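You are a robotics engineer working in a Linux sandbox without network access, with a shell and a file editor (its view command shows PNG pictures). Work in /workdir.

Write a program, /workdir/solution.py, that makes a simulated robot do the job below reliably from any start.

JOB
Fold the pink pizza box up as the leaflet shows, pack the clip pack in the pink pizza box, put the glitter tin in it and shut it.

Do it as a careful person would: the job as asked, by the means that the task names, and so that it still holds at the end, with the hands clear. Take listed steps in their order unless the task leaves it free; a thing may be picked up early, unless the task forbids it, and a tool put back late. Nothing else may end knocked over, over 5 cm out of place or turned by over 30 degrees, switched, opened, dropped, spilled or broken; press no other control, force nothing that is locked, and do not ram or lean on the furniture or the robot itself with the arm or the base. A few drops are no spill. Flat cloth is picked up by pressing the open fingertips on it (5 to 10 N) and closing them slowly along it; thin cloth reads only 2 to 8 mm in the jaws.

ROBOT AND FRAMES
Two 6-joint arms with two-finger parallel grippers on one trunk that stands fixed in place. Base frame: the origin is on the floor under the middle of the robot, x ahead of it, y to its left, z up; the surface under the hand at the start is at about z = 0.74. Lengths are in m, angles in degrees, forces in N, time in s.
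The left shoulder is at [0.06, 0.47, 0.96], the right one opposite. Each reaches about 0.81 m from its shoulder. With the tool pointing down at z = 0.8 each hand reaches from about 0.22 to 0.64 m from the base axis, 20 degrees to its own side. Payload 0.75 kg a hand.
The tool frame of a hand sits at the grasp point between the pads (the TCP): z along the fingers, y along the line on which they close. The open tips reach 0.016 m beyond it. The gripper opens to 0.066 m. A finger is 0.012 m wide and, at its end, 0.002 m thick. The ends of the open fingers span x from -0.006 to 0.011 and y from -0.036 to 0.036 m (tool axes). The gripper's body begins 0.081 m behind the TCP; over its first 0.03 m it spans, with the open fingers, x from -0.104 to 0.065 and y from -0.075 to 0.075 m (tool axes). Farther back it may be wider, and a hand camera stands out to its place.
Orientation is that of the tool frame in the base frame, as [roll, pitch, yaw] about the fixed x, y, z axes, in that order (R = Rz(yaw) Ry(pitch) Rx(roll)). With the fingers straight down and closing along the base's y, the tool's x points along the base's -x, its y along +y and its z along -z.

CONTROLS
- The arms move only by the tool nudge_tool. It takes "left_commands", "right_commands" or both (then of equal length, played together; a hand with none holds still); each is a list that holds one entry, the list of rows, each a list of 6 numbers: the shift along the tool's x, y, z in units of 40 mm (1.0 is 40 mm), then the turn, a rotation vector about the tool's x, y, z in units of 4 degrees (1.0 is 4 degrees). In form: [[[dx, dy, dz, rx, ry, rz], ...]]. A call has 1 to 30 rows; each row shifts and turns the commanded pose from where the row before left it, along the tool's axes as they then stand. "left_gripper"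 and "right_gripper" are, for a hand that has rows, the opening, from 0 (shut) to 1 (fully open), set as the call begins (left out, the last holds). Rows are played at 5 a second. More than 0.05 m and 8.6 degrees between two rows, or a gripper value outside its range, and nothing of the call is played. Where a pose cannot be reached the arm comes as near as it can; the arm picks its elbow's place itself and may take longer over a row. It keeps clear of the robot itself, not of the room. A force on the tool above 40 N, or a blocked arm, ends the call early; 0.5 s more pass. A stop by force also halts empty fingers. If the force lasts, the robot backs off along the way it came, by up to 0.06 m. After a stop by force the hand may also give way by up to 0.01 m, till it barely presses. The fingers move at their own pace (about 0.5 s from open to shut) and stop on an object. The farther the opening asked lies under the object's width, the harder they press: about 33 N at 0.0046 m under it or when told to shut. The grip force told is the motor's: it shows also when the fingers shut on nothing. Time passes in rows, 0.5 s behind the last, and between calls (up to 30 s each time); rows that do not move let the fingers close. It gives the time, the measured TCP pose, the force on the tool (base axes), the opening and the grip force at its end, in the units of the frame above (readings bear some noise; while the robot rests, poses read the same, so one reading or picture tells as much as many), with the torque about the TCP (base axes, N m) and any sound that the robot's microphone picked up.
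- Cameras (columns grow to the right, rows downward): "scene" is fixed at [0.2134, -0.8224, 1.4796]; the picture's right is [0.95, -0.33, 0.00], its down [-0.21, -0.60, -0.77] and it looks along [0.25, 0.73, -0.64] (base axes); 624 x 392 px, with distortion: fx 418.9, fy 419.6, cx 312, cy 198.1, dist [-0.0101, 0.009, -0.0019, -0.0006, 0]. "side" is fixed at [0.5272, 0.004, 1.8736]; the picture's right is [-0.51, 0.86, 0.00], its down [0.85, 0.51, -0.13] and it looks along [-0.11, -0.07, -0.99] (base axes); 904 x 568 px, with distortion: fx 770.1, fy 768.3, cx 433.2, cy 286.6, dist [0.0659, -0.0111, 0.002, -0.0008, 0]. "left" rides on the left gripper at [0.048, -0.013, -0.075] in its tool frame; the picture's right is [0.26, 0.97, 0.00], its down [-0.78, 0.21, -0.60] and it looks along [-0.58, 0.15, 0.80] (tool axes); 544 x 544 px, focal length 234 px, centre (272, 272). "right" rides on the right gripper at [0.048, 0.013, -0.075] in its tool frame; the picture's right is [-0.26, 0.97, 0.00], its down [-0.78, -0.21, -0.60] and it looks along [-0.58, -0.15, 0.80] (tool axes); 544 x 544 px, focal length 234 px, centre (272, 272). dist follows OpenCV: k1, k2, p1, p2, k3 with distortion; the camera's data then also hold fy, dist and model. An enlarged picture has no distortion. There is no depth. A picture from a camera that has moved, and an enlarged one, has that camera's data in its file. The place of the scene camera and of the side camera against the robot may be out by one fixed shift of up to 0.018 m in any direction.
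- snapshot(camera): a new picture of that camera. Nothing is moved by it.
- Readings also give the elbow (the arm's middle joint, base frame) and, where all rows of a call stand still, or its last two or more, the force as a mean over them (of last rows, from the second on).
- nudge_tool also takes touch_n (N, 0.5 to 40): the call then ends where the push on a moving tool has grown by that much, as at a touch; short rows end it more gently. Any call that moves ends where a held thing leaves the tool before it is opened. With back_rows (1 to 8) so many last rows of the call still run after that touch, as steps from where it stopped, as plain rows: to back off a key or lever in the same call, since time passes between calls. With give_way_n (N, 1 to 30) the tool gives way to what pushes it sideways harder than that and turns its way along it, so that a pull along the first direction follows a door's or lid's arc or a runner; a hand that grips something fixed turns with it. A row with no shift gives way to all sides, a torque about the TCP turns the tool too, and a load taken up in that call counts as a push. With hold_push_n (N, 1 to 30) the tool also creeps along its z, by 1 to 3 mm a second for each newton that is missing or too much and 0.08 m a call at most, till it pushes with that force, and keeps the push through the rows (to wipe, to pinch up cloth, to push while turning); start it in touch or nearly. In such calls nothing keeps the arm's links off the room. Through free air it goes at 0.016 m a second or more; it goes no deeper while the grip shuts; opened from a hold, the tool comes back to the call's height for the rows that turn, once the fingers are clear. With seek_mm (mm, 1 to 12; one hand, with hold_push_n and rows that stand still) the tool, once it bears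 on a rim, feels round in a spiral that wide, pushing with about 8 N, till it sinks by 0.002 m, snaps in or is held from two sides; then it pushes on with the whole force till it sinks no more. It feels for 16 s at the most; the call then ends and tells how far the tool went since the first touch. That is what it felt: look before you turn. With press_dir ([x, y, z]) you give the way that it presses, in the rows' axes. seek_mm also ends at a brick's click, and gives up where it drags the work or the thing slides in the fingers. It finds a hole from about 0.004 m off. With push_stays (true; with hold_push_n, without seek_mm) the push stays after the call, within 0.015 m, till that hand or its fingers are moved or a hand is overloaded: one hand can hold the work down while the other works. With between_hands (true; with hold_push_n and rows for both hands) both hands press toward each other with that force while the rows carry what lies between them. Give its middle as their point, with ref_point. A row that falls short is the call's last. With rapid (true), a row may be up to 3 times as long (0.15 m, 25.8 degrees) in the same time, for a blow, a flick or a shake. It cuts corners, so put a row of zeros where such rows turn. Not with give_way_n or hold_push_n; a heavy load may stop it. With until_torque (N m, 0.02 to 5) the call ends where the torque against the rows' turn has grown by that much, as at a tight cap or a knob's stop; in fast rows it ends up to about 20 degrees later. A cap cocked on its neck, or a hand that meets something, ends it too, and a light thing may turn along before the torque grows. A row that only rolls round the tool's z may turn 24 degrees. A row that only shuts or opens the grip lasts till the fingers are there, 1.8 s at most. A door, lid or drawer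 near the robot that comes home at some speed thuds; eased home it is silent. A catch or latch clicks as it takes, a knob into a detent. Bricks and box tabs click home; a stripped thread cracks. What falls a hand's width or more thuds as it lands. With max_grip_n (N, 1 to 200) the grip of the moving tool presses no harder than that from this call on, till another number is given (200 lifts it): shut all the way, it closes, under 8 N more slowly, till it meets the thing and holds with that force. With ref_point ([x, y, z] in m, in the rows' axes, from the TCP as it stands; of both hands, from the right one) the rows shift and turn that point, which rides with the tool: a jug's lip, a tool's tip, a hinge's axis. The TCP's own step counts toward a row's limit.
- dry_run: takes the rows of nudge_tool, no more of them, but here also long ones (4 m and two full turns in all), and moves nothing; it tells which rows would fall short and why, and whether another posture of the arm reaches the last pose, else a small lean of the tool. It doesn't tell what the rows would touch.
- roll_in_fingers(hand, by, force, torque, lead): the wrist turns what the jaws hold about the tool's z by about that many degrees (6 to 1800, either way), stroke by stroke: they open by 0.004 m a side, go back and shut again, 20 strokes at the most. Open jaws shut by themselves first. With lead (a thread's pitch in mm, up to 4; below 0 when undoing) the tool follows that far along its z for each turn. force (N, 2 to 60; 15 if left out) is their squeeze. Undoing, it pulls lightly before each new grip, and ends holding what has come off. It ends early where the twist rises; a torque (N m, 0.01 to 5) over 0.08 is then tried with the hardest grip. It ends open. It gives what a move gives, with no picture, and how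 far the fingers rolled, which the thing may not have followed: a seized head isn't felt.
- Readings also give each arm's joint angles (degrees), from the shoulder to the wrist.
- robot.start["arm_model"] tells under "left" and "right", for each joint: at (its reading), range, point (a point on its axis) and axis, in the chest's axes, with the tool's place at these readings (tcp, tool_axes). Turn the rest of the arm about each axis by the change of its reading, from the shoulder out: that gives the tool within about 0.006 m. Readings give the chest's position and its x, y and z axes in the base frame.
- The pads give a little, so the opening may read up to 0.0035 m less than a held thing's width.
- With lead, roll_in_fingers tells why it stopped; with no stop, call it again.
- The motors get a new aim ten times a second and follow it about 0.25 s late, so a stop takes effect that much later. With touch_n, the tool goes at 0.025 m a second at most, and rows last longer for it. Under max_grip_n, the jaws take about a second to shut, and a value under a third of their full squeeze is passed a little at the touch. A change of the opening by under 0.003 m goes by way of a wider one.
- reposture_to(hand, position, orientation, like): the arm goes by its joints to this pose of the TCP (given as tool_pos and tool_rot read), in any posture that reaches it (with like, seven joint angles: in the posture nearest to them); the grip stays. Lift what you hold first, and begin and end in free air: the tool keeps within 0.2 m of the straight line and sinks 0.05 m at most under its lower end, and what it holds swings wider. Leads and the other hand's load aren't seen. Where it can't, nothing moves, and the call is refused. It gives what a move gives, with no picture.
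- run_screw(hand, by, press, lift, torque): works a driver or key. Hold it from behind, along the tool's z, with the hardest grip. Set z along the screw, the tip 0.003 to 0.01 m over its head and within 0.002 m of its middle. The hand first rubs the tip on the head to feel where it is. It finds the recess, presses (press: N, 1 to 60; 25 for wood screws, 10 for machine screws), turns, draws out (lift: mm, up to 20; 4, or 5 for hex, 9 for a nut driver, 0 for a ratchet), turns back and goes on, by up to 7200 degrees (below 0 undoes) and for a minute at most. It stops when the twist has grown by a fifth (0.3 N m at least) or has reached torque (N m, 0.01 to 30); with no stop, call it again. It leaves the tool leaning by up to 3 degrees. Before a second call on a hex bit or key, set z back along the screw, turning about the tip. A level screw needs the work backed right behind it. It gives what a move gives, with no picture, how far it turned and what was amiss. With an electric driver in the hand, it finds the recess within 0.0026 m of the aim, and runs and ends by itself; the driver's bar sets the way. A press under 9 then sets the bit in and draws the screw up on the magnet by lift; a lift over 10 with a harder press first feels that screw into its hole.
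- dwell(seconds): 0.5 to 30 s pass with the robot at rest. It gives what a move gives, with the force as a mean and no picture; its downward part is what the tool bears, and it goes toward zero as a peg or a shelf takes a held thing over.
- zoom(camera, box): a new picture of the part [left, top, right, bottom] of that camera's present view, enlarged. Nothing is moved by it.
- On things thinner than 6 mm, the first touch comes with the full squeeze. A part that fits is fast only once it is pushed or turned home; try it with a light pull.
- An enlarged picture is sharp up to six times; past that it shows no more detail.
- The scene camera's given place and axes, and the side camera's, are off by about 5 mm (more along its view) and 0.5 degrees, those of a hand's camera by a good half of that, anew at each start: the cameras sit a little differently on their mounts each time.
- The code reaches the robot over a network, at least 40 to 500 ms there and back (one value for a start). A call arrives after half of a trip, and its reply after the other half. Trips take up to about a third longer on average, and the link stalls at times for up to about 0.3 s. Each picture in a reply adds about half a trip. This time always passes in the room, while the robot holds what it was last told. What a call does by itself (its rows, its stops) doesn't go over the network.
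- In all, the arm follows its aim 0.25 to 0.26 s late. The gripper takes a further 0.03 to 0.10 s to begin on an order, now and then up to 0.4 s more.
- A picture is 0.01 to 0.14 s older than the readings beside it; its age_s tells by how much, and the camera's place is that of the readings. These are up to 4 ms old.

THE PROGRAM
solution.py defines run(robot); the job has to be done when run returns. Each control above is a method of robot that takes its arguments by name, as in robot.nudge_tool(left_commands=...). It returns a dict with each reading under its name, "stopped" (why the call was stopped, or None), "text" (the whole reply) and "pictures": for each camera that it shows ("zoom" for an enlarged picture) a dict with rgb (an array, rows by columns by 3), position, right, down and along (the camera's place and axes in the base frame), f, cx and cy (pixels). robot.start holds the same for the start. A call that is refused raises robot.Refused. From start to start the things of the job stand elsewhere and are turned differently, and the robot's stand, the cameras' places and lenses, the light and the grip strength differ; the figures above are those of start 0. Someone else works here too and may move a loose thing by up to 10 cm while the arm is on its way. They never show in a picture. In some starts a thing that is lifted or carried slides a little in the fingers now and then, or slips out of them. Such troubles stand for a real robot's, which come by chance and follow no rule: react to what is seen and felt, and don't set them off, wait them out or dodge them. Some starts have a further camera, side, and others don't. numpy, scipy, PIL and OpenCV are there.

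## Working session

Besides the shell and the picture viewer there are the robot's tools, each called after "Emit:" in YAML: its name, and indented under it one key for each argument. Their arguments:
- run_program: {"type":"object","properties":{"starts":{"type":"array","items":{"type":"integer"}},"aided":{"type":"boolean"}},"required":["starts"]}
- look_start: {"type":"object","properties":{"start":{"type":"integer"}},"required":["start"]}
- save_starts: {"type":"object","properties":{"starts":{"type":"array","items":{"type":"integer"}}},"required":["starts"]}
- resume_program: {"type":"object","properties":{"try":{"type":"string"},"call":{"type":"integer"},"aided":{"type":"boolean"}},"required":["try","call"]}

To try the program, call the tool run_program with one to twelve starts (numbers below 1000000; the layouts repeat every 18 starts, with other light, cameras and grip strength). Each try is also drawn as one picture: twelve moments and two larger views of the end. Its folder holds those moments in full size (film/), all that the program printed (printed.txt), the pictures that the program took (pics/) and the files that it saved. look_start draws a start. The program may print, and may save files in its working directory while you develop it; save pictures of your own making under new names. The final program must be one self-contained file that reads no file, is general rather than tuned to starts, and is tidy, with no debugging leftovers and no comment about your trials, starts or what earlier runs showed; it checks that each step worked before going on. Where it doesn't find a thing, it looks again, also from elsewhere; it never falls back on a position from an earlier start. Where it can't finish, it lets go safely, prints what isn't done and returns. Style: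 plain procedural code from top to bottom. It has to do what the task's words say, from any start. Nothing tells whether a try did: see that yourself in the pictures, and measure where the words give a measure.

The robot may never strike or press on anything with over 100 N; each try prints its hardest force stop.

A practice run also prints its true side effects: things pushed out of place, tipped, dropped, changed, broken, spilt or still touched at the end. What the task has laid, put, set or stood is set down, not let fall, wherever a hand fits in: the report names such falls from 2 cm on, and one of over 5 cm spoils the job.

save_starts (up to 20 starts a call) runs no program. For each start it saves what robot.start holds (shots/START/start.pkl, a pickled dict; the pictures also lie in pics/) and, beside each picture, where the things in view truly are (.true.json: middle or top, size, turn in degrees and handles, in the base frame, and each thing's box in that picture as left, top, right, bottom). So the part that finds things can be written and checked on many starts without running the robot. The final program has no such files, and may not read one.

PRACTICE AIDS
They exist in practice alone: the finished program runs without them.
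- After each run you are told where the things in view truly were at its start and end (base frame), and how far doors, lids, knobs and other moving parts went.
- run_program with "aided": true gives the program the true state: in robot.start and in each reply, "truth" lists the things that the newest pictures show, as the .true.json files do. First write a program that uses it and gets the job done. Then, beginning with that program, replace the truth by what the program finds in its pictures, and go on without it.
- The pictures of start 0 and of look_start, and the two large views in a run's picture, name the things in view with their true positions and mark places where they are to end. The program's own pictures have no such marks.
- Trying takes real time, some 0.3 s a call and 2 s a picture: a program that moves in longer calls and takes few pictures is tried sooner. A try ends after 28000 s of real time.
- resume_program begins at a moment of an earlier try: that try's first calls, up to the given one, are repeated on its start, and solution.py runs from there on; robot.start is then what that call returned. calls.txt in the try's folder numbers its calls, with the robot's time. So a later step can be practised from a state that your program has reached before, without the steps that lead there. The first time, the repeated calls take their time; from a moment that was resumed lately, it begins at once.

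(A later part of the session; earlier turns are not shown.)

```bash
cd /workdir && cat dev/job.py dev/dbg.py dev/cal0.py; cat b.sh lg.sh
```

```text
import os
SG=float(os.environ.get('SG',82)); FAR_PLACE=[.345,-.19,0]; NEAR_PLACE=[.405,-.19,-.07]; PLACE={'far':FAR_PLACE,'near':NEAR_PLACE}


def tow(s,goal):
    rise('left',.08); grasp_side('right',s,goal,0); let_go('right',.066,.09); look('right'); say('towed'); pin('left',185)


def first_side():
    s=WORLD['first']='near' if BOX['pose'][0]>.42 else 'far'
    park('right'); pin('left',185)
    if not crease('right',s,-60,SG):
        tow(s,PLACE[s]); crease('right',s,-60,SG)


def second_side():
    s=WORLD['first']; o='far' if s=='near' else 'near'; tow(s,PLACE[o] if o=='near' else [.375,-.19,0]); crease('right',o,-60,SG)
    if o=='far': rise('left',.08); grasp_side('right',o,NEAR_PLACE,0); let_go('right',.066,.09); look('right')


def front_ears():
    for s in('near','far'):
        overview('left',0,110); grasp_side('right',s,NEAR_PLACE if s=='near' else [.335,-.2,0],12); look('left'); say('towed')
        fold_ear('left',s,1,162)
        if s=='near': let_go('right',.066,.09)
    overview('left',0,110,expect={'near front ear':84,'far front ear':84}); say('seen')


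def front_up():
    raise_front('left','right'); park('left'); slide('right',[.335,-.105,0],12)
    let_go('right',.066,.09); look('right'); pin('right',-45,45)
    overview('left',0,110,expect={'front':32,'top':1,'inner':14}); say('seen')


def front_roll():
    for attempt in range(3):
        R=roll_front('left')
        if R is not None: seat_tabs('left',R)
        let_go('left',.03 if R is not None else .066,.11)
        overview('left',0,60,expect={k:90 for k in('front','top','inner','far','near','far front ear','near front ear')}); say('seen')
        if BOX['angles']['front']>80: break
    else: raise GiveUp('front')
    rise('right',.1); park('right')


def back_ears():
    grasp_front('left',[.365,-.1,0],[.41,-.1,0])
    for s in('far','near'):
        if s=='near': slide('left',[.405,-.1,-.07],8)
        overview('right',0,-150); fold_ear('right',s,-1,165); look('right',expect={s+' back ear':87}); say('seen')


def wings():
    g=[84,80,88][VAR%3]
    slide('left',[.365,-.1,0],8); overview('right',0,-200); crease('right','far wing',-270,g); crease('right','flap',0,[78,88][VAR//2%2])
    slide('left',[.41,-.1,0],8); overview('right',0,-200); crease('right','near wing',-270,g); slide('left',[.39,-.1,0],8)


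def back_up():
    overview('right',0,-200); raise_back('right','left'); look('right','left',expect={'back':24,'lid':-1}); say('seen','right')


def goods():
    slide('left',[.39,-.09,0],0); let_go('left',.03,.15); overview('left',0,60)
    T={t['name']:t for t in WORLD['things']}; c=T['clip pack']
    stow('left',np.array(c['centre']),[c['yaw']+90,c['yaw']-90],.05,[((42,15),-90),((-42,15),-90)])
    stow('left',np.array(T['glitter tin']['centre']),range(-135,90,45),.053,[((-42*np.sign(local(aimed('left')[0])[0]),35),-60)])


def shut():
    overview('left',0,30); look('scene','right'); print(BOX['angles']); backstop('left'); shut_lid('right','left'); look('left','right'); say('seen'); WORLD['robot'].dwell(seconds=3); look('left','right'); say('end'); shot('scene')


VAR={'1':0,'2':1,'5':2,'6':3,'15':4,'17':5,'0':1,'7':0}.get(os.getcwd().split('start')[-1],int(os.environ.get('VAR',0)))


def run(robot):
    WORLD.setdefault('things',robot.start.get('truth'))
    try: stages(robot,[begin,first_side,second_side,front_ears,front_up,front_roll,back_ears,wings,back_up,goods,shut])
    except (GiveUp,robot.Refused):
        import traceback; print(traceback.format_exc()[-900:])
import pickle, time, base64, sys
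np.set_printoptions(precision=1,suppress=True,linewidth=200)
TH=.003
SHORT={'right side':'near','left side':'far','right front ear':'near front ear','left front ear':'far front ear','right back ear':'near back ear','left back ear':'far back ear','front wall':'front','wall top':'top','inner wall':'inner','back wall':'back','lid':'lid','right lid wing':'near wing','left lid wing':'far wing','lid flap':'flap'}
CEN={'base':(0,0),'back':(0,-131.2),'front':(0,131.2),'top':(0,159),'inner':(0,186.4),'lid':(0,-257.4),'far':(126,0),'near':(-126,0),'flap':(0,-379.6),'far back ear':(126,-130.7),'near back ear':(-126,-130.7),'far front ear':(126,132.4),'near front ear':(-126,132.4)}
def ab(k): return k if ' ' not in k else ''.join(w[0] for w in k.split())
def true_angles(truth=None):
    truth=truth or WORLD['reply'].get('truth',[])
    return {SHORT[t['name'][15:]]:t['now'] for t in truth if 'now' in t and t['name'][15:] in SHORT}
def true_box(truth=None):
    truth=truth or WORLD['reply'].get('truth',[])
    b=[t for t in truth if t['name']=='pink pizza box']
    return (b[0]['centre'],b[0]['yaw'],b[0]['tilt']) if b else None
def true_state(truth,known):
    a={**known,**true_angles(truth)}; b=true_box(truth); ta=true_angles(truth)
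    for t in truth:
        if t['name']=='pink pizza box lid' and 'back' not in ta and 'centre' in t:
            bs=np.radians(np.arange(-2,93,.2)); z=741.5+49.3*np.sin(bs)+101.6*np.sin(bs+np.radians(t['now'])); bs=bs[bs+np.radians(t['now'])<1.6] if t['now']<60 else bs
            a['back']=float(np.degrees(bs[np.abs(z[:len(bs)]-t['centre'][2]*1000).argmin()]))
    if not b: return None,a
    F=frames([0,0,0],a); A=[(0,0)]; B=[b[0][:2]]
    for t in truth:
        k=SHORT.get(t['name'][15:]); ok=k in CEN; p=k
        while ok and p!='base': ok=p in ta; p=PANELS[p][0]
        if ok: A.append((F[k][0]@np.r_[CEN[k],1.5]+F[k][1])[:2]); B.append(t['centre'][:2])
    y0=np.radians(b[1]+360)%(2*np.pi)-np.pi
    if len(A)<4: return np.r_[b[0][:2],y0],a
    A=np.array(A);B=np.array(B); x=A-A.mean(0); bb=B-B.mean(0)
    y=np.arctan2((x[:,0]*bb[:,1]-x[:,1]*bb[:,0]).sum(),(x*bb).sum()); y=y0+np.clip((y-y0+np.pi)%(2*np.pi)-np.pi,-.01,.01)
    return np.r_[B.mean(0)-turn([0,0,y])[:2,:2]@A.mean(0),y],a
def local(p):
    b=BOX['pose']; return turn([0,0,-b[2]])@(p-[b[0],b[1],TABLE])*1000
def say(tag,*hands):
    r=WORLD['reply']; s='%-7s t%.0f '%(tag,r['time']); I=lambda v:','.join('%.0f'%x for x in v)
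    for h in hands: s+='%s %s e%s F%s w%.1f '%(h[0],I(local(true_pose(h)[0])),I(local(true_pose(h)[0])-local(aimed(h)[0])),I(turn([0,0,-BOX['pose'][2]])@ARM[h]['force']),1000*ARM[h]['width'])
    ta=true_angles(); old=WORLD.setdefault('said',{})
    s+=' '.join(('%s=%.1f' if v<10 else '%s=%.0f')%(ab(k),v) for k,v in sorted(ta.items()) if abs(v-old.get(k,0))>1)
    old.update({k:v for k,v in ta.items() if abs(v-old.get(k,0))>1})
    if true_box(): b=true_box(); s+=' B%d,%d,%.0f'%(*(np.array(b[0][:2])*1000),b[1]%360-180)+(' z%d tilt%d'%(b[0][2]*1000-741,b[2]) if b[2] or b[0][2]>.743 else '')
    s+=' '+' '.join(l for l in r['text'].split('\n') if not l.startswith(('left','right','time','chest','stop')))[:150]
    print(s)
_SERVO=open('servo.pkl','wb')
_LOGF=open('log.txt','w')
def print(*a,_p=print): _p(*a,file=_LOGF,flush=True)
class Counted:
    def __init__(s,r,n): s.r=r; s.n=n; s.start=r.start; s.Refused=r.Refused; s.is_fake=type(r).__name__=='R'
    def __getattr__(s,k):
        def f(**kw):
            s.n+=1; r=getattr(s.r,k)(**kw)
            if k=='nudge_tool' and not s.is_fake:
                for h in HANDS:
                    if h+'_commands' in kw: pickle.dump(dict(h=h,n=s.n,sent=ARM[h]['sent'],aim=ARM[h]['aim'],lean=ARM[h]['lean'],push=ARM[h]['push'],bias=ARM[h]['bias'],q0=ARM[h]['q'],r={a[len(h)+1:]:b for a,b in r.items() if a.startswith(h)},cut=bool(r['stopped']) or 'out of reach' in r['text']),_SERVO); _SERVO.flush()
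            if k=='snapshot' and not s.is_fake: pickle.dump((kw,r['pictures'],r.get('truth'),ARM,BOX),open('snap%03d.pkl'%s.n,'wb'))
            return r
        return f
def checkpoint(name):
    pickle.dump((name,WORLD['robot'].n,ARM,BOX,{k:v for k,v in WORLD.items() if k not in('robot','reply')}),open('cp_%s.pkl'%name,'wb')); print('CP',name,WORLD['robot'].n)
def stages(robot,fs):
    names=[f.__name__ for f in fs]
    if RESUME:
        name,n,a,b,w=pickle.loads(base64.b64decode(RESUME)); ARM.update({h:{'grip':a[h]['width'],**a[h]} for h in a}); BOX.update(b); WORLD.update(w); fs=fs[names.index(name)+1:]
        WORLD['robot']=Counted(robot,n); WORLD['reply']=robot.start
    else: WORLD['robot']=Counted(robot,0)
    for f in fs: f(); checkpoint(f.__name__)
def shot(*cams):
    for c in cams: WORLD['robot'].snapshot(camera=c)
def look(*hands,expect=None,pose=None):
    R=WORLD['robot']
    if R.is_fake:
        if hasattr(R.r,'state'): BOX['pose'],BOX['angles']=R.r.state(); return
        BOX['angles'].update({k:min(92,BOX['angles'].get(k,0)+18) if len(expect)==1 and 0<v<80 else v for k,v in (expect or {}).items()})
        if pose is not None: BOX['pose']=np.array(pose,float)
        return
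    for c in hands:
        t=R.snapshot(camera=c).get('truth',[]); p,a=true_state(t,BOX['angles']); BOX['angles']=a
        if p is not None: BOX['pose']=p
def outline():
    S=4; m=np.zeros((700*S,400*S),np.uint8); P=[];N=[]
    for k,v in PANELS.items(): cv2.fillPoly(m,[np.round((np.array(v[3])+[200,450])*S).astype(np.int32)],1)
    for k,v in PANELS.items():
        p=np.array(v[3],float); sg=np.sign(cv2.contourArea(p.astype(np.float32),True))
        for a,b in zip(p,np.roll(p,-1,0)):
            L=np.linalg.norm(b-a)
            if L<8: continue
            n=sg*np.array([b[1]-a[1],a[0]-b[0]])/L
            for t in np.linspace(3/L,1-3/L,int(L/5)+1):
                q=a+(b-a)*t; o=[((q+n*d+[200,450])*S).astype(int) for d in (1,4,8)]
                if not any(m[c[1],c[0]] for c in o): P.append(q);N.append(n)
    return np.c_[np.array(P)/1000,np.full(len(P),TH)],np.c_[N,np.zeros(len(P))]
OP,ON=outline()
def moved(p,x):
    R=turn(x[3:]); q=dict(p); q['position']=np.array(p['position'])+x[:3]
    for k in ('right','down','along'): q[k]=R@np.array(p[k])
    return q
def fit_cam(p,box):
    Rb=turn([0,0,box[2]]); W=OP@Rb.T+[box[0],box[1],TABLE]; N=ON@Rb.T
    im=p['rgb'].astype(np.float32); pk=cv2.GaussianBlur(im[...,0]-im[...,1],(0,0),0.7); lum=im.max(2); x=np.zeros(6)
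    for rng in (45,30,20,12,8,5,3,3):
        c=moved(p,x); a=project(c,W); t=project(c,W+np.cross(N,[0,0,1])*1e-3)-a; n=np.c_[t[:,1],-t[:,0]]; n/=np.linalg.norm(n,axis=1)[:,None]+1e-9
        n*=np.sign((n*(project(c,W+N*1e-3)-a)).sum(1))[:,None]
        s=np.arange(-rng-3,rng+3.1,.5); m=(a[:,None]+n[:,None]*s[None,:,None]-0.5).astype(np.float32)
        v=cv2.remap(pk,m[...,0],m[...,1],cv2.INTER_LINEAR,borderMode=cv2.BORDER_REPLICATE); l=cv2.remap(lum,m[...,0],m[...,1],cv2.INTER_LINEAR)
        g=(v[:,4:-8]-v[:,8:-4])*(l[:,12:]>55)*(v[:,:-12]>20)*(v[:,12:]<10); k=g.argmax(1).clip(1,g.shape[1]-2); I=np.arange(len(k))
        den=g[I,k-1]-2*g[I,k]+g[I,k+1]; d=s[6:-6][k]+.25*np.clip((g[I,k-1]-g[I,k+1])/np.minimum(den,-1e-3),-2,2)
        ok=(g[I,k]>10)&(a>4).all(1)&(a<540).all(1)
        J=np.stack([((project(moved(p,x+e*1e-4),W)-a)*n).sum(1)/1e-4 for e in np.eye(6)],1)[ok]; d=d[ok]; dx=np.zeros(6)
        Pi=np.diag(1/np.array([.02]*3+[.1]*3)**2)*max(1,rng/2)**2
        for it in range(8):
            w=1/(1+((d-J@dx)/(rng/6))**2); H=(J.T*w)@J+Pi; dx=np.linalg.solve(H,(J.T*w)@d-Pi@x)
        x=x+dx
    return x,ok.sum(),np.median(np.abs(d-J@dx)),np.linalg.inv(H)*.3**2
def camera_of(hand,pic,q):
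    p,R=chain(hand,q)[:2]; P,T=true_pose(hand,q); m=ARM[hand]['mount']; M=T@turn(m[3:])@R.T
    c=dict(pic); c['position']=P+T@(R.T@(np.array(pic['position'])-p)+m[:3])
    for k in ('right','down','along'): c[k]=M@np.array(pic[k])
    return c
def calibrate0():
    box=BOX['pose']; c=np.array([box[0],box[1],TABLE]); shots={h:[] for h in HANDS}
    for k,(dx,dy,z,tilt,roll) in enumerate([(0,.2,.2,0,0),(.05,.16,.17,15,70),(-.02,.22,.14,20,-60),(.06,.16,.2,-8,20),(0,.16,.12,25,140),(0.02,.2,.16,0,-130)]):
        g={}
        for h in HANDS:
            p=np.array([.36+dx,(SIDE[h]*dy-.04 if h=='right' else dy-.05),TABLE+z]); g[h]=(p,leaning(h,p,tilt,roll))
        for h in HANDS: jump(h,posture(h,g[h]))
        for h in HANDS:
            pic=WORLD['robot'].snapshot(camera=h)['pictures'][h]; x,n,res,C=fit_cam(pic,box)
            0 and print(h,k,n,'%.2f'%res,np.degrees(ARM[h]['aim']-ARM[h]['q'])*10)
            if n>60 and res<.25: shots[h].append((pic,ARM[h]['q'].copy(),moved(pic,x),C+np.diag([.0004]*3+[.001]*3)**2))
    pr=np.r_[[.03]*6,[.003]*3,[.005]*3,[.002]*3,[.003]*3]
    for h in HANDS:
        def res(x):
            ARM[h].update(offset=x[:6],mount=x[6:12],foot=x[12:]); out=[x/pr]
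            for pic,q,m,C in shots[h]:
                c=camera_of(h,pic,q); A=np.array([c[k] for k in('right','down','along')]); B=np.array([m[k] for k in('right','down','along')])
                out.append(np.linalg.solve(np.linalg.cholesky(C),np.r_[c['position']-m['position'],turn_of(A.T@B)]))
            return np.hstack(out)
        x=np.zeros(18)
        for it in range(4):
            r=res(x); J=np.stack([(res(x+e*1e-5)-r)/1e-5 for e in np.eye(18)],1); x=x-np.linalg.lstsq(J,r,rcond=None)[0]
        r=res(x); print(h,'off',np.degrees(x[:6]),'mount',x[6:9]*1000,np.degrees(x[9:12]),'foot',x[12:15]*1000,np.degrees(x[15:]),'chi %.2f'%r[18:].std())
def begin():
    robot=WORLD['robot']; set_up(robot); BOX['pose'],BOX['angles']=true_state(robot.start['truth'],{})
    for h in HANDS:
        p=np.array([.33,SIDE[h]*.2,.98]); jump(h,posture(h,(p,leaning(h,p,0))))
    if not robot.is_fake: calibrate0()
#!/bin/bash
cd /workdir; ./mk.sh dev/arm.py dev/box.py dev/dbg.py dev/cal0.py dev/moves.py dev/job.py
#!/bin/bash
cd /workdir; date; n=$(ls runs | tail -1 | cut -d_ -f1); for d in runs/${n}_*; do echo $d; tail -5 $d/printed.txt | cut -c1-200; grep -v ' off \[' $d/log.txt | cut -c1-${1:-170}; done
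```

```bash
cd /workdir
for s in 5 6; do echo == $s; tail -32 runs/034_start$s/log.txt | cut -c1-200; done; echo == 1; sed -n '/CP front_ears/,$p' runs/034_start1/log.txt | cut -c1-170
```

```text
== 5
SEEN    t598 nw=82 B418,-100,3 
a176 w4 P25 t608 r -63,-271,4 e-10,-1,-0 F-13,-1,31 w4.4 nw=172 B418,-100,3 
SEEN    t613 nw=95 B423,-98,5 
CP wings 419
tipped  t626 l -1,118,25 e-1,1,-4 F3,-3,-2 w8.5 lid=-1.7 B375,-91,-5 z47 tilt26 
under   t629 r -1,-314,57 e-1,-0,-1 F1,-1,-2 w0.0  B375,-90,-5 z48 tilt26 
set     t633 l 1,105,26 e1,2,-4 F-0,1,11 w8.5 back=12 lid=11 B376,-104,-5 z2 tilt1 
upright t639 r 3,-102,75 e3,-3,0 F1,-5,-0 w0.0 back=90 fbe=90 inner=100 lid=13 nbe=90 top=81 B376,-104,-5 
seen    t644 r 1,-288,248 e-1,-0,-2 F0,1,-2 w0.0 lid=-2.1 nbe=87 B376,-104,-5 
CP back_up 435
take    t662 l 55,307,12 e-1,1,-2 F-0,0,3 w48.2 back=22 B389,-91,0 
put     t669 l -43,15,11 e-1,-0,1 F-1,2,6 w48.2 fbe=87 B389,-92,0 
take    t681 l 172,351,11 e-1,0,-3 F1,-0,2 w50.7  B388,-91,0 
put     t687 l 40,35,10 e-2,-0,0 F-3,5,4 w50.7  B388,-91,0 
CP goods 456
{'near': 89.8, 'inner': 98.6, 'near front ear': 89.6, 'top': 80.4, 'front': 89.5, 'near back ear': 87.4, 'back': 21.799999999999994, 'far front ear': 89.6, 'far': 89.4, 'far back ear': 86.6, 'near win
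hold    t701 l 0,116,5 e0,1,1 F-8,8,16 w65.7  B388,-91,0 
lid     t708 r 2,-118,77 e2,-2,2 F-0,-2,0 w0.0 back=83 fbe=89 lid=2.7 nbe=89 B388,-87,0 
lid     t710 r 2,-102,75 e2,-3,1 F-1,-4,-1 w0.0 back=90 lid=9.3 B388,-87,0 
lid     t711 r 2,-94,73 e2,-3,1 F-0,-3,4 w0.0 fbe=90 lid=24 nbe=90 B388,-86,0 
lid     t712 r 3,-89,71 e3,-4,-2 F1,-4,0 w0.0 lid=35 B388,-86,0 
lid     t713 r 3,-69,76 e3,-5,-3 F1,-3,-2 w0.0 fbe=91 lid=50 nbe=91 B389,-83,1 
lid     t714 r 2,-38,85 e2,-3,-2 F-3,-3,2 w0.0 lid=60 B389,-84,1 
lid     t716 r 0,-2,91 e0,-2,-3 F-3,-3,2 w0.0 lid=67 B389,-84,1 
lid     t717 r 0,35,95 e0,-1,-3 F-3,-4,0 w0.0 lid=72 B389,-85,1 
guide   t722 l 1,94,68 e1,3,-4 F-3,3,1 w0.2 flap=114 B389,-86,1 
in      t723 r 3,41,76 e3,-1,4 F-4,-6,10 w0.0 flap=121 lid=80 B392,-85,0 
press   t727 r 1,47,48 e1,-6,-8 F-4,-6,13 w0.0 flap=98 lid=91 B393,-81,0 
free    t729 r 2,52,118 e2,-2,-2 F0,-0,-2 w0.0 back=85 flap=97 lid=71 B394,-80,0 
seen    t729  B394,-80,0 
end     t729  B394,-80,0 
CP shut 488
== 6
SEEN    t588  B415,-102,3 
a155 w12 P13 t598 r -78,-270,9 e-4,0,3 F-6,-2,30 w8.9 nw=154 B414,-102,3 
SEEN    t603 nw=84 B417,-100,4 
CP wings 439
tipped  t614 l -1,117,24 e-2,1,-6 F3,-3,-3 w8.3 lid=-1.7 B384,-89,-1 z47 tilt26 
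under   t617 r -0,-314,56 e-0,0,-3 F2,-1,-2 w0.0  B384,-89,-1 z48 tilt26 
set     t621 l 3,101,25 e2,-0,-5 F-1,3,12 w8.3 back=12 lid=11 B388,-104,-1 z2 tilt1 
upright t627 r 3,-105,76 e3,-6,1 F-0,-7,-1 w0.0 back=91 fbe=91 lid=16 nbe=91 B388,-104,-1 
seen    t632 r -6,-283,250 e-4,1,-0 F-0,1,-1 w0.0 fbe=86 lid=-0.1 nbe=88 B388,-104,-1 
CP back_up 455
take    t648 l -50,431,12 e-1,-0,-2 F1,-0,2 w48.5 back=22 B387,-91,-1 
put     t655 l -44,16,10 e-2,1,0 F1,0,5 w48.5  B387,-91,-1 
take    t667 l 54,359,11 e-0,1,-3 F-0,0,2 w51.3  B387,-91,-1 
put     t673 l 40,36,9 e-2,1,-1 F-4,4,4 w51.3  B387,-91,-1 
CP goods 476
{'front': 89.5, 'top': 81.4, 'inner': 97.7, 'far front ear': 89.6, 'far': 88.9, 'near': 89.8, 'back': 22.599999999999994, 'far back ear': 85.8, 'near back ear': 88.5, 'near front ear': 89.6, 'far wing
hold    t685 l -0,116,2 e-0,1,-1 F-6,8,12 w65.7  B387,-91,-1 
lid     t692 r -0,-118,75 e-0,-3,0 F-1,-3,-1 w0.0 back=81 fbe=89 lid=4.0 B387,-87,-1 
lid     t694 r 1,-101,75 e1,-2,1 F-1,-3,1 w0.0 back=90 fbe=90 lid=11 nbe=90 B388,-86,0 
lid     t695 r 2,-94,73 e2,-2,0 F-1,-4,3 w0.0 lid=25 B388,-86,0 
lid     t696 r 2,-89,70 e2,-5,-2 F0,-5,1 w0.0 lid=38 B388,-86,0 
lid     t697 r 1,-69,76 e1,-4,-4 F1,-5,0 w0.0 fbe=93 lid=51 nbe=93 nw=88 B389,-82,0 
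lid     t698 r -1,-38,85 e-1,-3,-2 F-2,-4,2 w0.0 lid=62 B389,-83,0 
lid     t699 r 1,-2,91 e1,-3,-3 F-2,-3,0 w0.0 lid=69 B389,-84,1 
lid     t701 r -1,34,94 e-1,-3,-3 F-2,-4,1 w0.0 lid=73 B389,-84,0 
guide   t705 l 2,94,69 e2,3,-3 F-2,3,-0 w0.0 flap=114 B388,-87,0 
in      t707 r 4,41,78 e4,-1,6 F-4,-7,14 w0.0 flap=124 lid=80 B392,-85,-1 
press   t710 r 2,48,51 e2,-6,-5 F-4,-7,15 w0.0 flap=96 lid=91 B394,-79,0 
free    t713 r -2,54,118 e-2,1,-2 F-0,0,-2 w0.0 back=85 lid=72 B393,-78,0 
seen    t713  B393,-78,0 
end     t713  B393,-78,0 
CP shut 508
== 1
CP front_ears 189
lifted  t266 r 93,-34,76 e-1,-1,-3 F3,2,-2 w1.9  B332,-201,0 z28 tilt11 
under   t268 l 42,204,12 e2,4,-3 F-2,5,2 w0.0  B334,-204,0 z27 tilt11 
set     t270 r 102,-35,29 e-1,-2,-3 F-1,-2,16 w1.9 front=11 inner=5.3 top=6.1 B334,-203,0 
raised  t272 l 42,117,88 e2,0,-2 F-2,5,0 w0.0 ffe=89 front=80 inner=6.4 top=7.4 B334,-203,0 
hold    t290 r 1,-45,6 e1,-0,-1 F1,1,18 w65.9 far=83 ffe=83 front=37 inner=1.3 top=1.3 B336,-106,0 
seen    t292  B336,-106,0 
CP front_up 212
r5      t298 l 1,109,68 e1,2,-0 F-1,5,5 w49.9 far=81 ffe=109 front=93 inner=12 nfe=113 top=15 B336,-106,0 
r       t300 l 0,99,62 e0,-1,2 F-1,3,8 w50.4 top=31 B336,-106,0 
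r       t301 l 1,97,57 e1,-2,2 F-1,2,6 w50.4 nfe=112 top=45 B336,-106,0 
r       t302 l 0,96,55 e0,-3,3 F1,-2,10 w29.7 ffe=99 front=92 nfe=99 top=51 B336,-106,0 
r       t304 l -1,98,31 e-1,-1,-5 F1,-1,6 w31.9 far=87 ffe=89 front=87 inner=64 near=87 nfe=89 top=73 B336,-106,0 
r       t306 l -4,93,32 e-4,-1,-3 F-1,2,4 w39.8 inner=58 top=69 B336,-106,0 
r       t307 l -4,92,25 e-3,-2,-3 F-2,4,3 w34.5 inner=66 top=76 B336,-106,0 
r       t309 l -2,93,20 e-2,-1,2 F1,-2,0 w28.6 ffe=91 front=89 inner=71 nfe=91 top=79 B336,-106,0 
shut    t311 l 2,101,19 e2,4,8 F-9,17,16 w8.6 far=88 front=90 inner=111 top=69 B338,-109,0 
rock7   t312 l 2,100,19 e2,-4,6 F5,-9,2 w9.6 inner=112 top=68 B338,-109,0 
rock-5  t314 l 1,101,18 e1,-2,6 F-3,9,10 w8.5 inner=108 near=88 top=72 B338,-108,0 
down    t315 l 1,101,15 e1,-2,4 F2,-4,10 w9.3  B338,-108,0 
level   t316 l 1,101,15 e1,-2,3 F5,-8,-1 w8.3  B338,-108,0 
seen    t322 far=83 ffe=83 front=51 inner=62 near=83 nfe=88 top=43 B338,-108,0 
easiest left roll_front 4 0.30 room 4 ease 1.00
r5      t328 l 2,90,60 e2,3,-2 F-2,4,2 w62.1 ffe=88 front=80 inner=61 top=42 B338,-108,0 
r       t330 l 2,101,46 e2,2,-6 F1,0,4 w28.7 front=81 nfe=90 top=43 B339,-109,0 
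r       t331 l -1,100,29 e-1,1,-7 F1,-3,7 w29.2 far=88 ffe=89 front=87 inner=91 near=88 top=58 B339,-109,0 
r       t333 l -5,93,30 e-5,-1,-6 F-2,2,2 w40.8 front=85 inner=78 top=54 B339,-109,0 
r       t335 l -5,92,23 e-5,-2,-5 F-2,3,1 w34.7 front=87 inner=87 top=58 B339,-109,0 
r       t336 l -3,93,17 e-3,-1,-0 F3,-6,1 w32.1 inner=90 top=60 B339,-109,0 
shut    t337 l -1,101,14 e-1,4,2 F-9,16,11 w8.8 front=90 inner=110 top=70 B339,-110,-1 
rock7   t339 l -1,101,13 e-1,-3,1 F6,-10,-1 w9.3  B339,-110,-1 
rock-5  t340 l -3,102,13 e-3,-1,1 F-7,11,7 w8.8  B339,-109,0 
down    t342 l -2,103,9 e-2,-1,-3 F-0,-2,10 w9.4 inner=109 top=72 B339,-109,0 
level   t343 l -2,103,9 e-2,-1,-3 F4,-7,-3 w8.1  B339,-109,0 
seen    t350 far=83 ffe=83 front=51 inner=64 near=83 nfe=88 top=43 B339,-109,0 
easiest left roll_front 4 0.25 room 4 ease 1.00
r5      t355 l 0,89,60 e0,1,-2 F-2,4,1 w62.3 ffe=88 front=83 inner=63 top=41 B339,-109,0 
r       t357 l 1,101,46 e1,2,-6 F0,1,4 w28.9 nfe=90 B340,-110,-1 
r       t358 l -1,100,29 e-1,1,-6 F2,-3,7 w29.6 far=87 ffe=89 front=88 inner=92 near=87 top=56 B340,-110,-1 
r       t360 l -4,93,30 e-4,-1,-5 F-2,2,2 w40.4 front=85 inner=78 top=54 B340,-110,-1 
r       t361 l -5,92,24 e-5,-2,-4 F-2,3,2 w33.8 front=87 inner=90 top=55 B340,-110,-1 
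r       t363 l -4,93,16 e-4,-2,-2 F1,-3,-0 w29.4 front=88 inner=91 top=61 B340,-110,-1 
shut    t364 l 0,101,14 e0,4,3 F-9,16,11 w8.5 front=90 inner=111 top=69 B341,-111,-1 
rock7   t366 l 0,101,14 e0,-3,1 F6,-10,-1 w9.1 inner=112 top=68 B341,-111,-1 
rock-5  t367 l -2,103,13 e-2,-1,2 F-7,7,5 w8.5 inner=110 top=70 B340,-110,0 
down    t368 l -1,102,12 e-1,-1,1 F0,-2,10 w9.3  B340,-110,0 
level   t369 l -1,103,12 e-1,-1,-0 F3,-6,-2 w8.6  B340,-110,0 
seen    t376 far=83 ffe=83 front=51 inner=66 near=83 nfe=88 top=43 B340,-110,0 
Traceback (most recent call last):
  File "solution.py", line 1095, in run
    try: stages(robot,[begin,first_side,second_side,front_ears,front_up,front_roll,back_ears,wings,back_up,goods,shut])
         ~~~~~~^^^^^^^^^^^^^^^^^^^^^^^^^^^^^^^^^^^^^^^^^^^^^^^^^^^^^^^^^^^^^^^^^^^^^^^^^^^^^^^^^^^^^^^^^^^^^^^^^^^^^^^^
  File "solution.py", line 424, in stages
    for f in fs: f(); checkpoint(f.__name__)
                 ~^^
  File "solution.py", line 1058, in front_roll
    else: raise GiveUp('front')
          ^^^^^^^^^^^^^^^^^^^^^
<run_path>.GiveUp: front
```

```bash
cd /workdir && grep -h -E 'CUT' runs/034_start*/log.txt | cut -c1-150; grep -h -A1 '^first' runs/034_start*/log.txt | cut -c1-130 | grep -v '^--'
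```

```text
CUT stopped in row 7 (left hand): the force on the tool passed its limit at 40 N (th [] stroke 656
CUT stopped in row 6 (right hand): the held thing left the tool; the commanded pose  [] stroke 656
CUT stopped in row 2 (left hand): the held thing left the tool; the commanded pose i [] roll_front 858
CUT stopped in row 6 (right hand): the force on the tool passed its limit at 44 N (t [] first_stroke 621
CUT stopped in row 4 (right hand): the force on the tool passed its limit at 46 N (t [] first_stroke 626
CUT stopped in row 1 (right hand): the held thing left the tool; the commanded pose  [] ease_off 636
CUT stopped in row 2 (right hand): the held thing left the tool; the commanded pose  [] stroke 656
CUT stopped in row 1 (right hand): the held thing left the tool; the commanded pose  [] ease_off 636
CUT stopped in row 2 (right hand): the force on the tool passed its limit at 40 N (t [] stroke 656
CUT stopped in row 1 (right hand): the force on the tool passed its limit at 40 N (t [] ease_off 636
CUT stopped in row 2 (left hand): the held thing left the tool; the commanded pose i [] roll_front 858
CUT stopped in row 1 (right hand): the held thing left the tool; the commanded pose  [] ease_off 636
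CUT stopped in row 2 (right hand): the force on the tool passed its limit at 41 N (t [] stroke 656
CUT stopped in row 2 (right hand): the force on the tool passed its limit at 43 N (t [] ease_off 639
CUT stopped in row 2 (left hand): the held thing left the tool; the commanded pose i [] roll_front 858
CUT stopped in row 6 (right hand): the force on the tool passed its limit at 44 N (t [] first_stroke 626
CUT stopped in row 2 (right hand): the held thing left the tool; the commanded pose  [] stroke 656
CUT stopped in row 1 (right hand): the force on the tool passed its limit at 42 N (t [] ease_off 636
CUT stopped in row 2 (right hand): the force on the tool passed its limit at 40 N (t [] ease_off 639
CUT stopped in row 2 (right hand): the force on the tool passed its limit at 41 N (t [] stroke 656
CUT stopped in row 2 (right hand): the force on the tool passed its limit at 41 N (t [] stroke 656
CUT stopped in row 5 (right hand): the force on the tool passed its limit at 43 N (t [] first_stroke 626
CUT stopped in row 7 (right hand): the held thing left the tool; the commanded pose  [] stroke 656
CUT stopped in row 1 (right hand): the held thing left the tool; the commanded pose  [] move 282
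CUT  ["right hand out of reach, approached as far as the arm can: row 1 (row 1: the arm can't take that pose from this posture; short by 0.007 m and 2
CUT stopped in row 6 (right hand): the held thing left the tool; the commanded pose  [] stroke 656
CUT stopped in row 1 (right hand): the held thing left the tool; the commanded pose  [] ease_off 636
CUT stopped in row 2 (right hand): the held thing left the tool; the commanded pose  [] stroke 656
CUT stopped in row 1 (right hand): the force on the tool passed its limit at 44 N (t [] ease_off 636
CUT stopped in row 2 (right hand): the force on the tool passed its limit at 42 N (t [] stroke 656
CUT stopped in row 2 (left hand): the held thing left the tool; the commanded pose i [] roll_front 858
CUT stopped in row 1 (left hand): the held thing left the tool; the commanded pose i [] move 282
CUT  ["right hand out of reach, approached as far as the arm can: row 5 (row 5: the arm can't take that pose from this posture; short by 0.005 m and 5
CUT stopped in row 2 (right hand): the held thing left the tool; the commanded pose  [] stroke 656
CUT stopped in row 2 (right hand): the force on the tool passed its limit at 47 N (t [] ease_off 639
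CUT stopped in row 2 (right hand): the force on the tool passed its limit at 40 N (t [] stroke 656
CUT stopped in row 2 (right hand): the force on the tool passed its limit at 42 N (t [] stroke 656
CUT stopped in row 2 (left hand): the held thing left the tool; the commanded pose i [] roll_front 858
CUT stopped in row 1 (left hand): the held thing left the tool; the commanded pose i [] move 282
CUT stopped in row 6 (right hand): the force on the tool passed its limit at 46 N (t [] first_stroke 626
CUT stopped in row 2 (right hand): the force on the tool passed its limit at 40 N (t [] first_stroke 621
CUT stopped in row 6 (right hand): the force on the tool passed its limit at 45 N (t [] first_stroke 626
CUT stopped in row 1 (right hand): the held thing left the tool; the commanded pose  [] ease_off 636
first (8, 12, 0.003) F29 z3.9 G9 t70 r -110,-60,21 e5,0,2 F-10,-1,21 w55.4 near=41 B441,-91,25 
SEEN    t75 near=17 B442,-91,25 
first (8, 12, 0.003) F26 z4.3 G9 t189 r 116,-61,21 e0,-1,2 F7,-2,32 w55.1 far=43 B377,-189,1 
SEEN    t194 far=18 B376,-189,0 
first (8, 12, 0.003) F24 z4.8 G0 t495 r 106,-269,12 e-0,0,0 F-3,-1,1 w43.7  B364,-99,0 
SEEN    t500  B364,-99,0 
first (10, 10, 0.003) F30 z4.5 G0 t509 r 103,-270,16 e-5,0,-2 F-3,-3,29 w37.2  B364,-98,0 
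SEEN    t513  B364,-98,0 
first (12, None, 0.009) F27 z4.6 G0 t523 r 109,-270,15 e-1,0,-3 F-4,-2,19 w31.0 fw=6.8 B364,-98,0 
SEEN    t528  B362,-98,-1 
first (8, 12, 0.003) F28 z3.9 G8 t596 r -1,-366,18 e-1,4,1 F-6,-8,30 w46.2 flap=44 B361,-97,-2 
SEEN    t600 flap=20 B361,-97,-2 
first (8, 12, 0.003) F21 z3.8 G9 t654 r -102,-271,18 e6,-1,1 F-13,-3,29 w47.2 nw=43 B407,-107,1 
SEEN    t659 nw=18 B408,-106,1 
first (10, 10, 0.003) F18 z-0.1 G8 t56 r 115,-60,17 e-1,-0,-2 F9,-0,30 w55.8 far=42 B288,-105,-12 
SEEN    t60 far=16 B287,-105,-12 
first (10, 10, 0.003) F19 z0.5 G9 t165 r -116,-63,17 e-0,-3,-3 F-11,-3,25 w54.7 near=42 B403,-187,-4 
SEEN    t169 near=16 B403,-187,-4 
first (10, 10, 0.003) F23 z3.5 G9 t67 r 115,-59,20 e-0,1,1 F10,-0,23 w54.7 far=43 B417,-99,-13 
SEEN    t72 far=17 B416,-99,-13 
first (10, 10, 0.003) F26 z3.3 G10 t168 r -113,-60,20 e3,0,0 F-11,-3,26 w55.7 near=42 B407,-187,-4 
SEEN    t173 near=17 B407,-187,-4 
first (10, 10, 0.003) F23 z3.1 G0 t443 r 102,-269,15 e-6,1,-3 F8,1,23 w37.0  B364,-99,1 
SEEN    t448  B363,-100,0 
first (12, None, 0.009) F21 z3.6 G0 t458 r 107,-268,13 e-3,2,-4 F-3,0,23 w30.8 fw=7.1 B363,-100,0 
SEEN    t463 top=79 B361,-100,-1 
first (10, 10, 0.003) F26 z2.9 G9 t524 r -1,-366,18 e-1,3,0 F-6,-7,25 w46.6 flap=44 B357,-101,-1 
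SEEN    t529 flap=18 B358,-101,-1 
first (10, 10, 0.003) F20 z3.4 G10 t579 r -104,-270,17 e4,0,-0 F-10,-1,26 w47.4 nw=44 B413,-103,1 
SEEN    t584 nw=18 B414,-103,1 
first (8, 12, 0.003) F21 z1.7 G6 t53 r 114,-60,19 e-1,0,-1 F9,-0,35 w55.3 far=43 B390,-77,-1 
SEEN    t57 far=17 B389,-77,-1 
first (8, 12, 0.003) F19 z1.4 G6 t119 r -112,-62,18 e3,-2,-2 F-11,-4,26 w55.3 near=42 B407,-187,-4 
SEEN    t123 near=16 B407,-187,-4 
first (8, 12, 0.003) F20 z2.1 G0 t349 r 100,-271,13 e-7,-1,-5 F-2,-3,36 w34.9  B364,-97,0 
SEEN    t352  B363,-98,0 
first (10, 10, 0.003) F20 z2.2 G0 t361 r 107,-270,17 e1,-0,1 F1,1,1 w50.4  B362,-98,0 
SEEN    t365  B363,-98,0 
first (8, 12, 0.003) F22 z1.4 G5 t415 r -1,-366,17 e-1,4,-1 F-4,-9,27 w47.7 flap=45 B360,-97,-2 
SEEN    t418 flap=18 B361,-97,-1 
first (8, 12, 0.003) F17 z1.8 G0 t457 r -100,-271,14 e7,-1,-3 F-9,-1,17 w40.0  B409,-105,1 
SEEN    t462  B410,-105,1 
first (10, 10, 0.003) F17 z1.7 G0 t469 r -104,-271,14 e3,-1,-3 F-8,-1,17 w40.0  B410,-105,1 
SEEN    t473  B411,-104,2 
first (12, None, 0.009) F16 z1.6 G0 t481 r -108,-271,12 e1,-1,-5 F0,1,16 w31.1  B411,-104,1 
SEEN    t486  B413,-103,2 
first (8, 12, 0.003) F16 z1.9 G6 t493 r -104,-272,16 e3,-2,-2 F-12,-2,25 w46.7 nw=43 B414,-103,2 
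SEEN    t497 nw=16 B415,-102,3 
first (8, 12, 0.003) F18 z0.9 G6 t57 r 115,-59,18 e-1,1,-2 F10,1,36 w55.4 far=44 B368,-98,-3 
SEEN    t62 far=18 B366,-99,-3 
first (8, 12, 0.003) F22 z1.5 G6 t130 r -111,-63,18 e5,-3,-2 F-11,-4,24 w55.5 near=42 B406,-185,-5 
SEEN    t134 near=16 B406,-185,-5 
first (8, 12, 0.003) F18 z1.6 G0 t391 r 106,-269,12 e-0,0,-0 F-2,-1,1 w48.1  B364,-98,0 
SEEN    t394  B364,-99,0 
first (8, 12, 0.003) F17 z1.7 G7 t445 r -2,-366,16 e-2,3,-1 F-4,-10,27 w47.7 flap=45 B361,-99,-2 
SEEN    t449 flap=18 B362,-99,-2 
first (8, 12, 0.003) F18 z1.9 G0 t494 r -99,-272,14 e9,-2,-4 F-7,-0,15 w40.2  B406,-105,0 
SEEN    t499  B406,-104,0 
first (10, 10, 0.003) F22 z1.5 G0 t506 r -101,-272,13 e7,-2,-4 F-5,-0,9 w37.0  B408,-104,0 
SEEN    t511  B408,-104,1 
first (12, None, 0.009) F16 z1.8 G9 t519 r -112,-272,14 e-3,-2,-3 F-5,-1,23 w39.2 nw=38 B408,-104,1 
SEEN    t525 nw=14 B410,-103,1 
first (10, 10, 0.003) F19 z-0.4 G9 t62 r 114,-60,17 e-2,0,-2 F5,-1,38 w56.0 far=44 B358,-106,5 
SEEN    t66 far=18 B357,-106,5 
first (10, 10, 0.003) F18 z0.7 G9 t139 r -115,-63,17 e1,-3,-3 F-11,-4,23 w54.6 near=42 B405,-185,-4 
SEEN    t143 near=17 B406,-185,-4 
first (10, 10, 0.003) F21 z0.3 G0 t399 r 99,-269,11 e-9,1,-6 F-4,-2,34 w36.0  B365,-98,0 
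SEEN    t403  B364,-98,0 
first (12, None, 0.009) F17 z0.4 G0 t411 r 106,-268,11 e-4,2,-6 F3,1,23 w32.8 fw=9.0 B364,-98,0 
SEEN    t416  B362,-99,0 
first (10, 10, 0.003) F17 z0.4 G8 t501 r -2,-368,15 e-2,2,-2 F-2,-11,27 w47.6 flap=44 B366,-97,1 
SEEN    t505 flap=18 B367,-96,1 
first (10, 10, 0.003) F17 z0.7 G9 t566 r -105,-273,15 e3,-3,-3 F-10,-2,21 w46.6 nw=44 B409,-103,0 
SEEN    t570 nw=17 B411,-102,1 
first (8, 12, 0.003) F22 z3.8 G6 t58 r 113,-59,21 e-2,1,1 F1,-2,39 w56.7 far=44 B310,-75,23 
SEEN    t62 far=18 B310,-76,23 
first (8, 12, 0.003) F24 z3.3 G9 t145 r -113,-61,20 e3,-1,0 F-13,-4,26 w55.8 near=42 B404,-187,-4 
SEEN    t149 near=17 B405,-187,-3 
first (8, 12, 0.003) F22 z4.2 G0 t398 r 104,-270,14 e0,1,0 F-2,-1,1 w42.3  B363,-98,0 
SEEN    t402  B364,-99,1 
first (10, 10, 0.003) F27 z3.7 G0 t410 r 102,-271,16 e-6,-1,-2 F4,-2,25 w39.6  B365,-99,1 
SEEN    t415  B364,-99,0 
first (12, None, 0.009) F29 z4.2 G0 t423 r 105,-268,14 e-4,2,-3 F0,0,12 w31.4 fw=3.8 B364,-99,0 
SEEN    t426  B363,-98,-1 
first (8, 12, 0.003) F27 z3.9 G0 t435 r 103,-269,19 e-2,-1,-1 F-1,-1,2 w48.7  B362,-98,-1 
SEEN    t439  B363,-98,-1 
first (8, 12, 0.003) F24 z3.4 G8 t508 r -0,-366,18 e-0,3,0 F-8,-10,32 w47.9 flap=46 B358,-99,-3 
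SEEN    t512 flap=20 B359,-98,-3 
first (8, 12, 0.003) F20 z3.2 G10 t571 r -102,-270,18 e5,-0,0 F-14,-2,27 w46.5 nw=44 B411,-105,2 
SEEN    t575 nw=18 B411,-105,2 
```

```bash
cd /workdir && for s in 0 2 15 17 5 6; do echo == $s; sed -n '/CP back_up/,$p' runs/034_start$s/log.txt | grep -v '^lid' | cut -c1-330 | sed "s/'//g; s/near/n/g; s/far/f/g; s/ front ear/fe/g; s/ back ear/be/g"; done
```

```text
== 0
CP back_up 426
take    t747 l 93,416,12 e-2,1,-2 F0,-0,3 w48.4 back=25 fbe=87 inner=98 B388,-91,0 
put     t755 l -43,16,11 e-1,1,1 F-1,4,8 w48.4  B388,-92,0 
take    t766 l -27,383,12 e-1,-0,-2 F-1,0,5 w50.9  B386,-91,0 
put     t773 l 42,34,11 e0,-1,1 F-3,6,7 w50.9  B386,-91,0 
CP goods 447
{n: 88.9, nfe: 89.6, inner: 97.9, front: 89.5, top: 81.2, nbe: 90.4, back: 24.799999999999994, ffe: 89.6, f: 88.9, fbe: 86.8, n wing: 84.5, lid: -1.8, f wing: 96.4, flap: 83.3}
hold    t789 l 2,114,5 e2,-1,1 F-7,9,13 w65.4  B386,-90,0 
guide   t813 l 2,95,68 e2,4,-4 F-3,4,0 w0.1 flap=110 B387,-86,1 
in      t815 r 1,39,69 e1,-3,-3 F-1,-2,2 w0.0 back=88 flap=90 lid=88 B388,-92,1 
press   t819 r 2,47,52 e2,-7,-5 F-4,-8,17 w0.0 back=91 f=90 flap=89 lid=91 nw=88 B389,-87,1 
free    t822 r -1,53,118 e-1,-1,-2 F-0,0,-2 w0.0  B389,-87,1 
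seen    t822  B389,-87,1 
end     t822  B389,-87,1 
CP shut 479
== 2
CP back_up 423
take    t615 l -12,323,12 e-2,0,-2 F0,-0,2 w48.2 back=25 inner=98 B382,-93,-1 
put     t622 l -42,15,11 e-0,-0,1 F-1,1,6 w48.2  B382,-93,-1 
take    t634 l -76,429,12 e-1,-0,-2 F0,1,6 w51.1  B382,-93,-1 
put     t641 l 42,34,11 e-0,-1,1 F-1,2,4 w51.1  B382,-93,-1 
CP goods 444
{n: 88.9, back: 25.199999999999996, nbe: 89.4, front: 89.5, f: 89.8, inner: 98.0, nfe: 89.6, top: 81.1, fbe: 86.2, ffe: 89.6, lid: 0.9, f wing: 91.3, n wing: 94.0, flap: 84.0}
hold    t653 l 1,115,5 e1,0,1 F-4,5,13 w66.0  B382,-92,-1 
guide   t672 l 3,95,69 e3,4,-3 F-2,4,1 w0.0 flap=111 B382,-88,0 
in      t674 r 2,41,75 e2,-1,3 F-2,-4,9 w0.0 flap=117 lid=81 B384,-89,-1 
press   t677 r 1,48,49 e1,-6,-7 F-4,-6,13 w0.0 flap=89 lid=91 B384,-84,-1 
free    t680 r -0,52,118 e-0,-1,-2 F1,1,-1 w0.0  B384,-84,-1 
seen    t680  B384,-84,-1 
end     t680  B384,-84,-1 
CP shut 476
== 15
CP back_up 394
take    t672 l -16,382,24 e6,1,10 F-2,4,31 w46.6 back=24 inner=99 B387,-92,0 
put     t680 l -44,18,5 e-2,3,-5 F-1,3,2 w0.2  B387,-92,0 
take    t693 l 101,387,12 e-2,-1,-2 F-1,0,2 w51.3  B388,-89,1 
put     t700 l 41,34,11 e-1,-1,1 F-0,-0,2 w51.3  B388,-89,1 
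CP goods 415
{n: 88.6, nfe: 89.9, front: 89.5, top: 79.8, inner: 99.2, nbe: 88.5, back: 23.2, f: 88.8, ffe: 89.6, fbe: 86.5, n wing: 86.8, f wing: 95.2, lid: -2.5, flap: 80.3}
hold    t716 l -0,115,5 e-0,-0,1 F-6,8,12 w65.8  B388,-89,1 
guide   t738 l 2,97,69 e2,6,-3 F-2,4,1 w0.0 flap=108 B391,-84,2 
in      t740 r 1,39,67 e1,-4,-5 F-3,-3,2 w0.0 flap=94 lid=85 B392,-91,2 
press   t744 r 3,47,51 e3,-7,-5 F-4,-8,16 w0.0 flap=89 lid=91 B394,-85,2 
free    t747 r -1,53,119 e-1,-1,-1 F-0,-1,-2 w0.0  B394,-85,2 
seen    t747  B394,-85,2 
end     t747  B394,-85,2 
CP shut 447
== 17
CP back_up 436
take    t581 l 45,391,12 e-2,1,-2 F-0,-0,1 w48.3 back=25 front=89 inner=95 B385,-90,-1 
put     t588 l -44,15,11 e-2,0,1 F-1,2,6 w48.3 fbe=84 B385,-91,-1 
take    t597 l -67,340,12 e-1,0,-2 F0,0,3 w51.1  B384,-90,-1 
put     t604 l 41,34,12 e-1,-1,2 F-4,4,6 w51.1  B384,-90,-1 
CP goods 457
{n: 88.9, front: 89.4, nfe: 89.6, back: 24.799999999999994, top: 84.2, nbe: 88.4, f: 89.0, inner: 94.9, ffe: 89.6, fbe: 83.3, lid: 0.7, f wing: 93.9, n wing: 96.9, flap: 79.2}
hold    t614 l 1,115,5 e1,-0,1 F-7,8,13 w64.8  B384,-90,-1 
guide   t633 l 2,95,69 e2,4,-3 F-2,4,1 w0.2 flap=111 B384,-86,1 
in      t634 r 1,39,69 e1,-3,-3 F-1,-2,2 w0.0 back=88 flap=91 lid=86 B385,-94,0 
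press   t637 r 2,47,50 e2,-6,-7 F-4,-7,14 w0.0 back=91 flap=89 lid=91 B387,-90,1 
free    t640 r 1,53,117 e1,-0,-3 F0,1,-2 w0.0 back=88 B387,-90,1 
seen    t640  B387,-90,1 
end     t640  B387,-90,1 
CP shut 489
== 5
CP back_up 435
take    t662 l 55,307,12 e-1,1,-2 F-0,0,3 w48.2 back=22 B389,-91,0 
put     t669 l -43,15,11 e-1,-0,1 F-1,2,6 w48.2 fbe=87 B389,-92,0 
take    t681 l 172,351,11 e-1,0,-3 F1,-0,2 w50.7  B388,-91,0 
put     t687 l 40,35,10 e-2,-0,0 F-3,5,4 w50.7  B388,-91,0 
CP goods 456
{n: 89.8, inner: 98.6, nfe: 89.6, top: 80.4, front: 89.5, nbe: 87.4, back: 21.799999999999994, ffe: 89.6, f: 89.4, fbe: 86.6, n wing: 95.1, f wing: 98.8, lid: -2.2, flap: 96.5}
hold    t701 l 0,116,5 e0,1,1 F-8,8,16 w65.7  B388,-91,0 
guide   t722 l 1,94,68 e1,3,-4 F-3,3,1 w0.2 flap=114 B389,-86,1 
in      t723 r 3,41,76 e3,-1,4 F-4,-6,10 w0.0 flap=121 lid=80 B392,-85,0 
press   t727 r 1,47,48 e1,-6,-8 F-4,-6,13 w0.0 flap=98 lid=91 B393,-81,0 
free    t729 r 2,52,118 e2,-2,-2 F0,-0,-2 w0.0 back=85 flap=97 lid=71 B394,-80,0 
seen    t729  B394,-80,0 
end     t729  B394,-80,0 
CP shut 488
== 6
CP back_up 455
take    t648 l -50,431,12 e-1,-0,-2 F1,-0,2 w48.5 back=22 B387,-91,-1 
put     t655 l -44,16,10 e-2,1,0 F1,0,5 w48.5  B387,-91,-1 
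take    t667 l 54,359,11 e-0,1,-3 F-0,0,2 w51.3  B387,-91,-1 
put     t673 l 40,36,9 e-2,1,-1 F-4,4,4 w51.3  B387,-91,-1 
CP goods 476
{front: 89.5, top: 81.4, inner: 97.7, ffe: 89.6, f: 88.9, n: 89.8, back: 22.599999999999994, fbe: 85.8, nbe: 88.5, nfe: 89.6, f wing: 98.5, lid: -0.2, n wing: 84.4, flap: 96.0}
hold    t685 l -0,116,2 e-0,1,-1 F-6,8,12 w65.7  B387,-91,-1 
guide   t705 l 2,94,69 e2,3,-3 F-2,3,-0 w0.0 flap=114 B388,-87,0 
in      t707 r 4,41,78 e4,-1,6 F-4,-7,14 w0.0 flap=124 lid=80 B392,-85,-1 
press   t710 r 2,48,51 e2,-6,-5 F-4,-7,15 w0.0 flap=96 lid=91 B394,-79,0 
free    t713 r -2,54,118 e-2,1,-2 F-0,0,-2 w0.0 back=85 lid=72 B393,-78,0 
seen    t713  B393,-78,0 
end     t713  B393,-78,0 
CP shut 508
```

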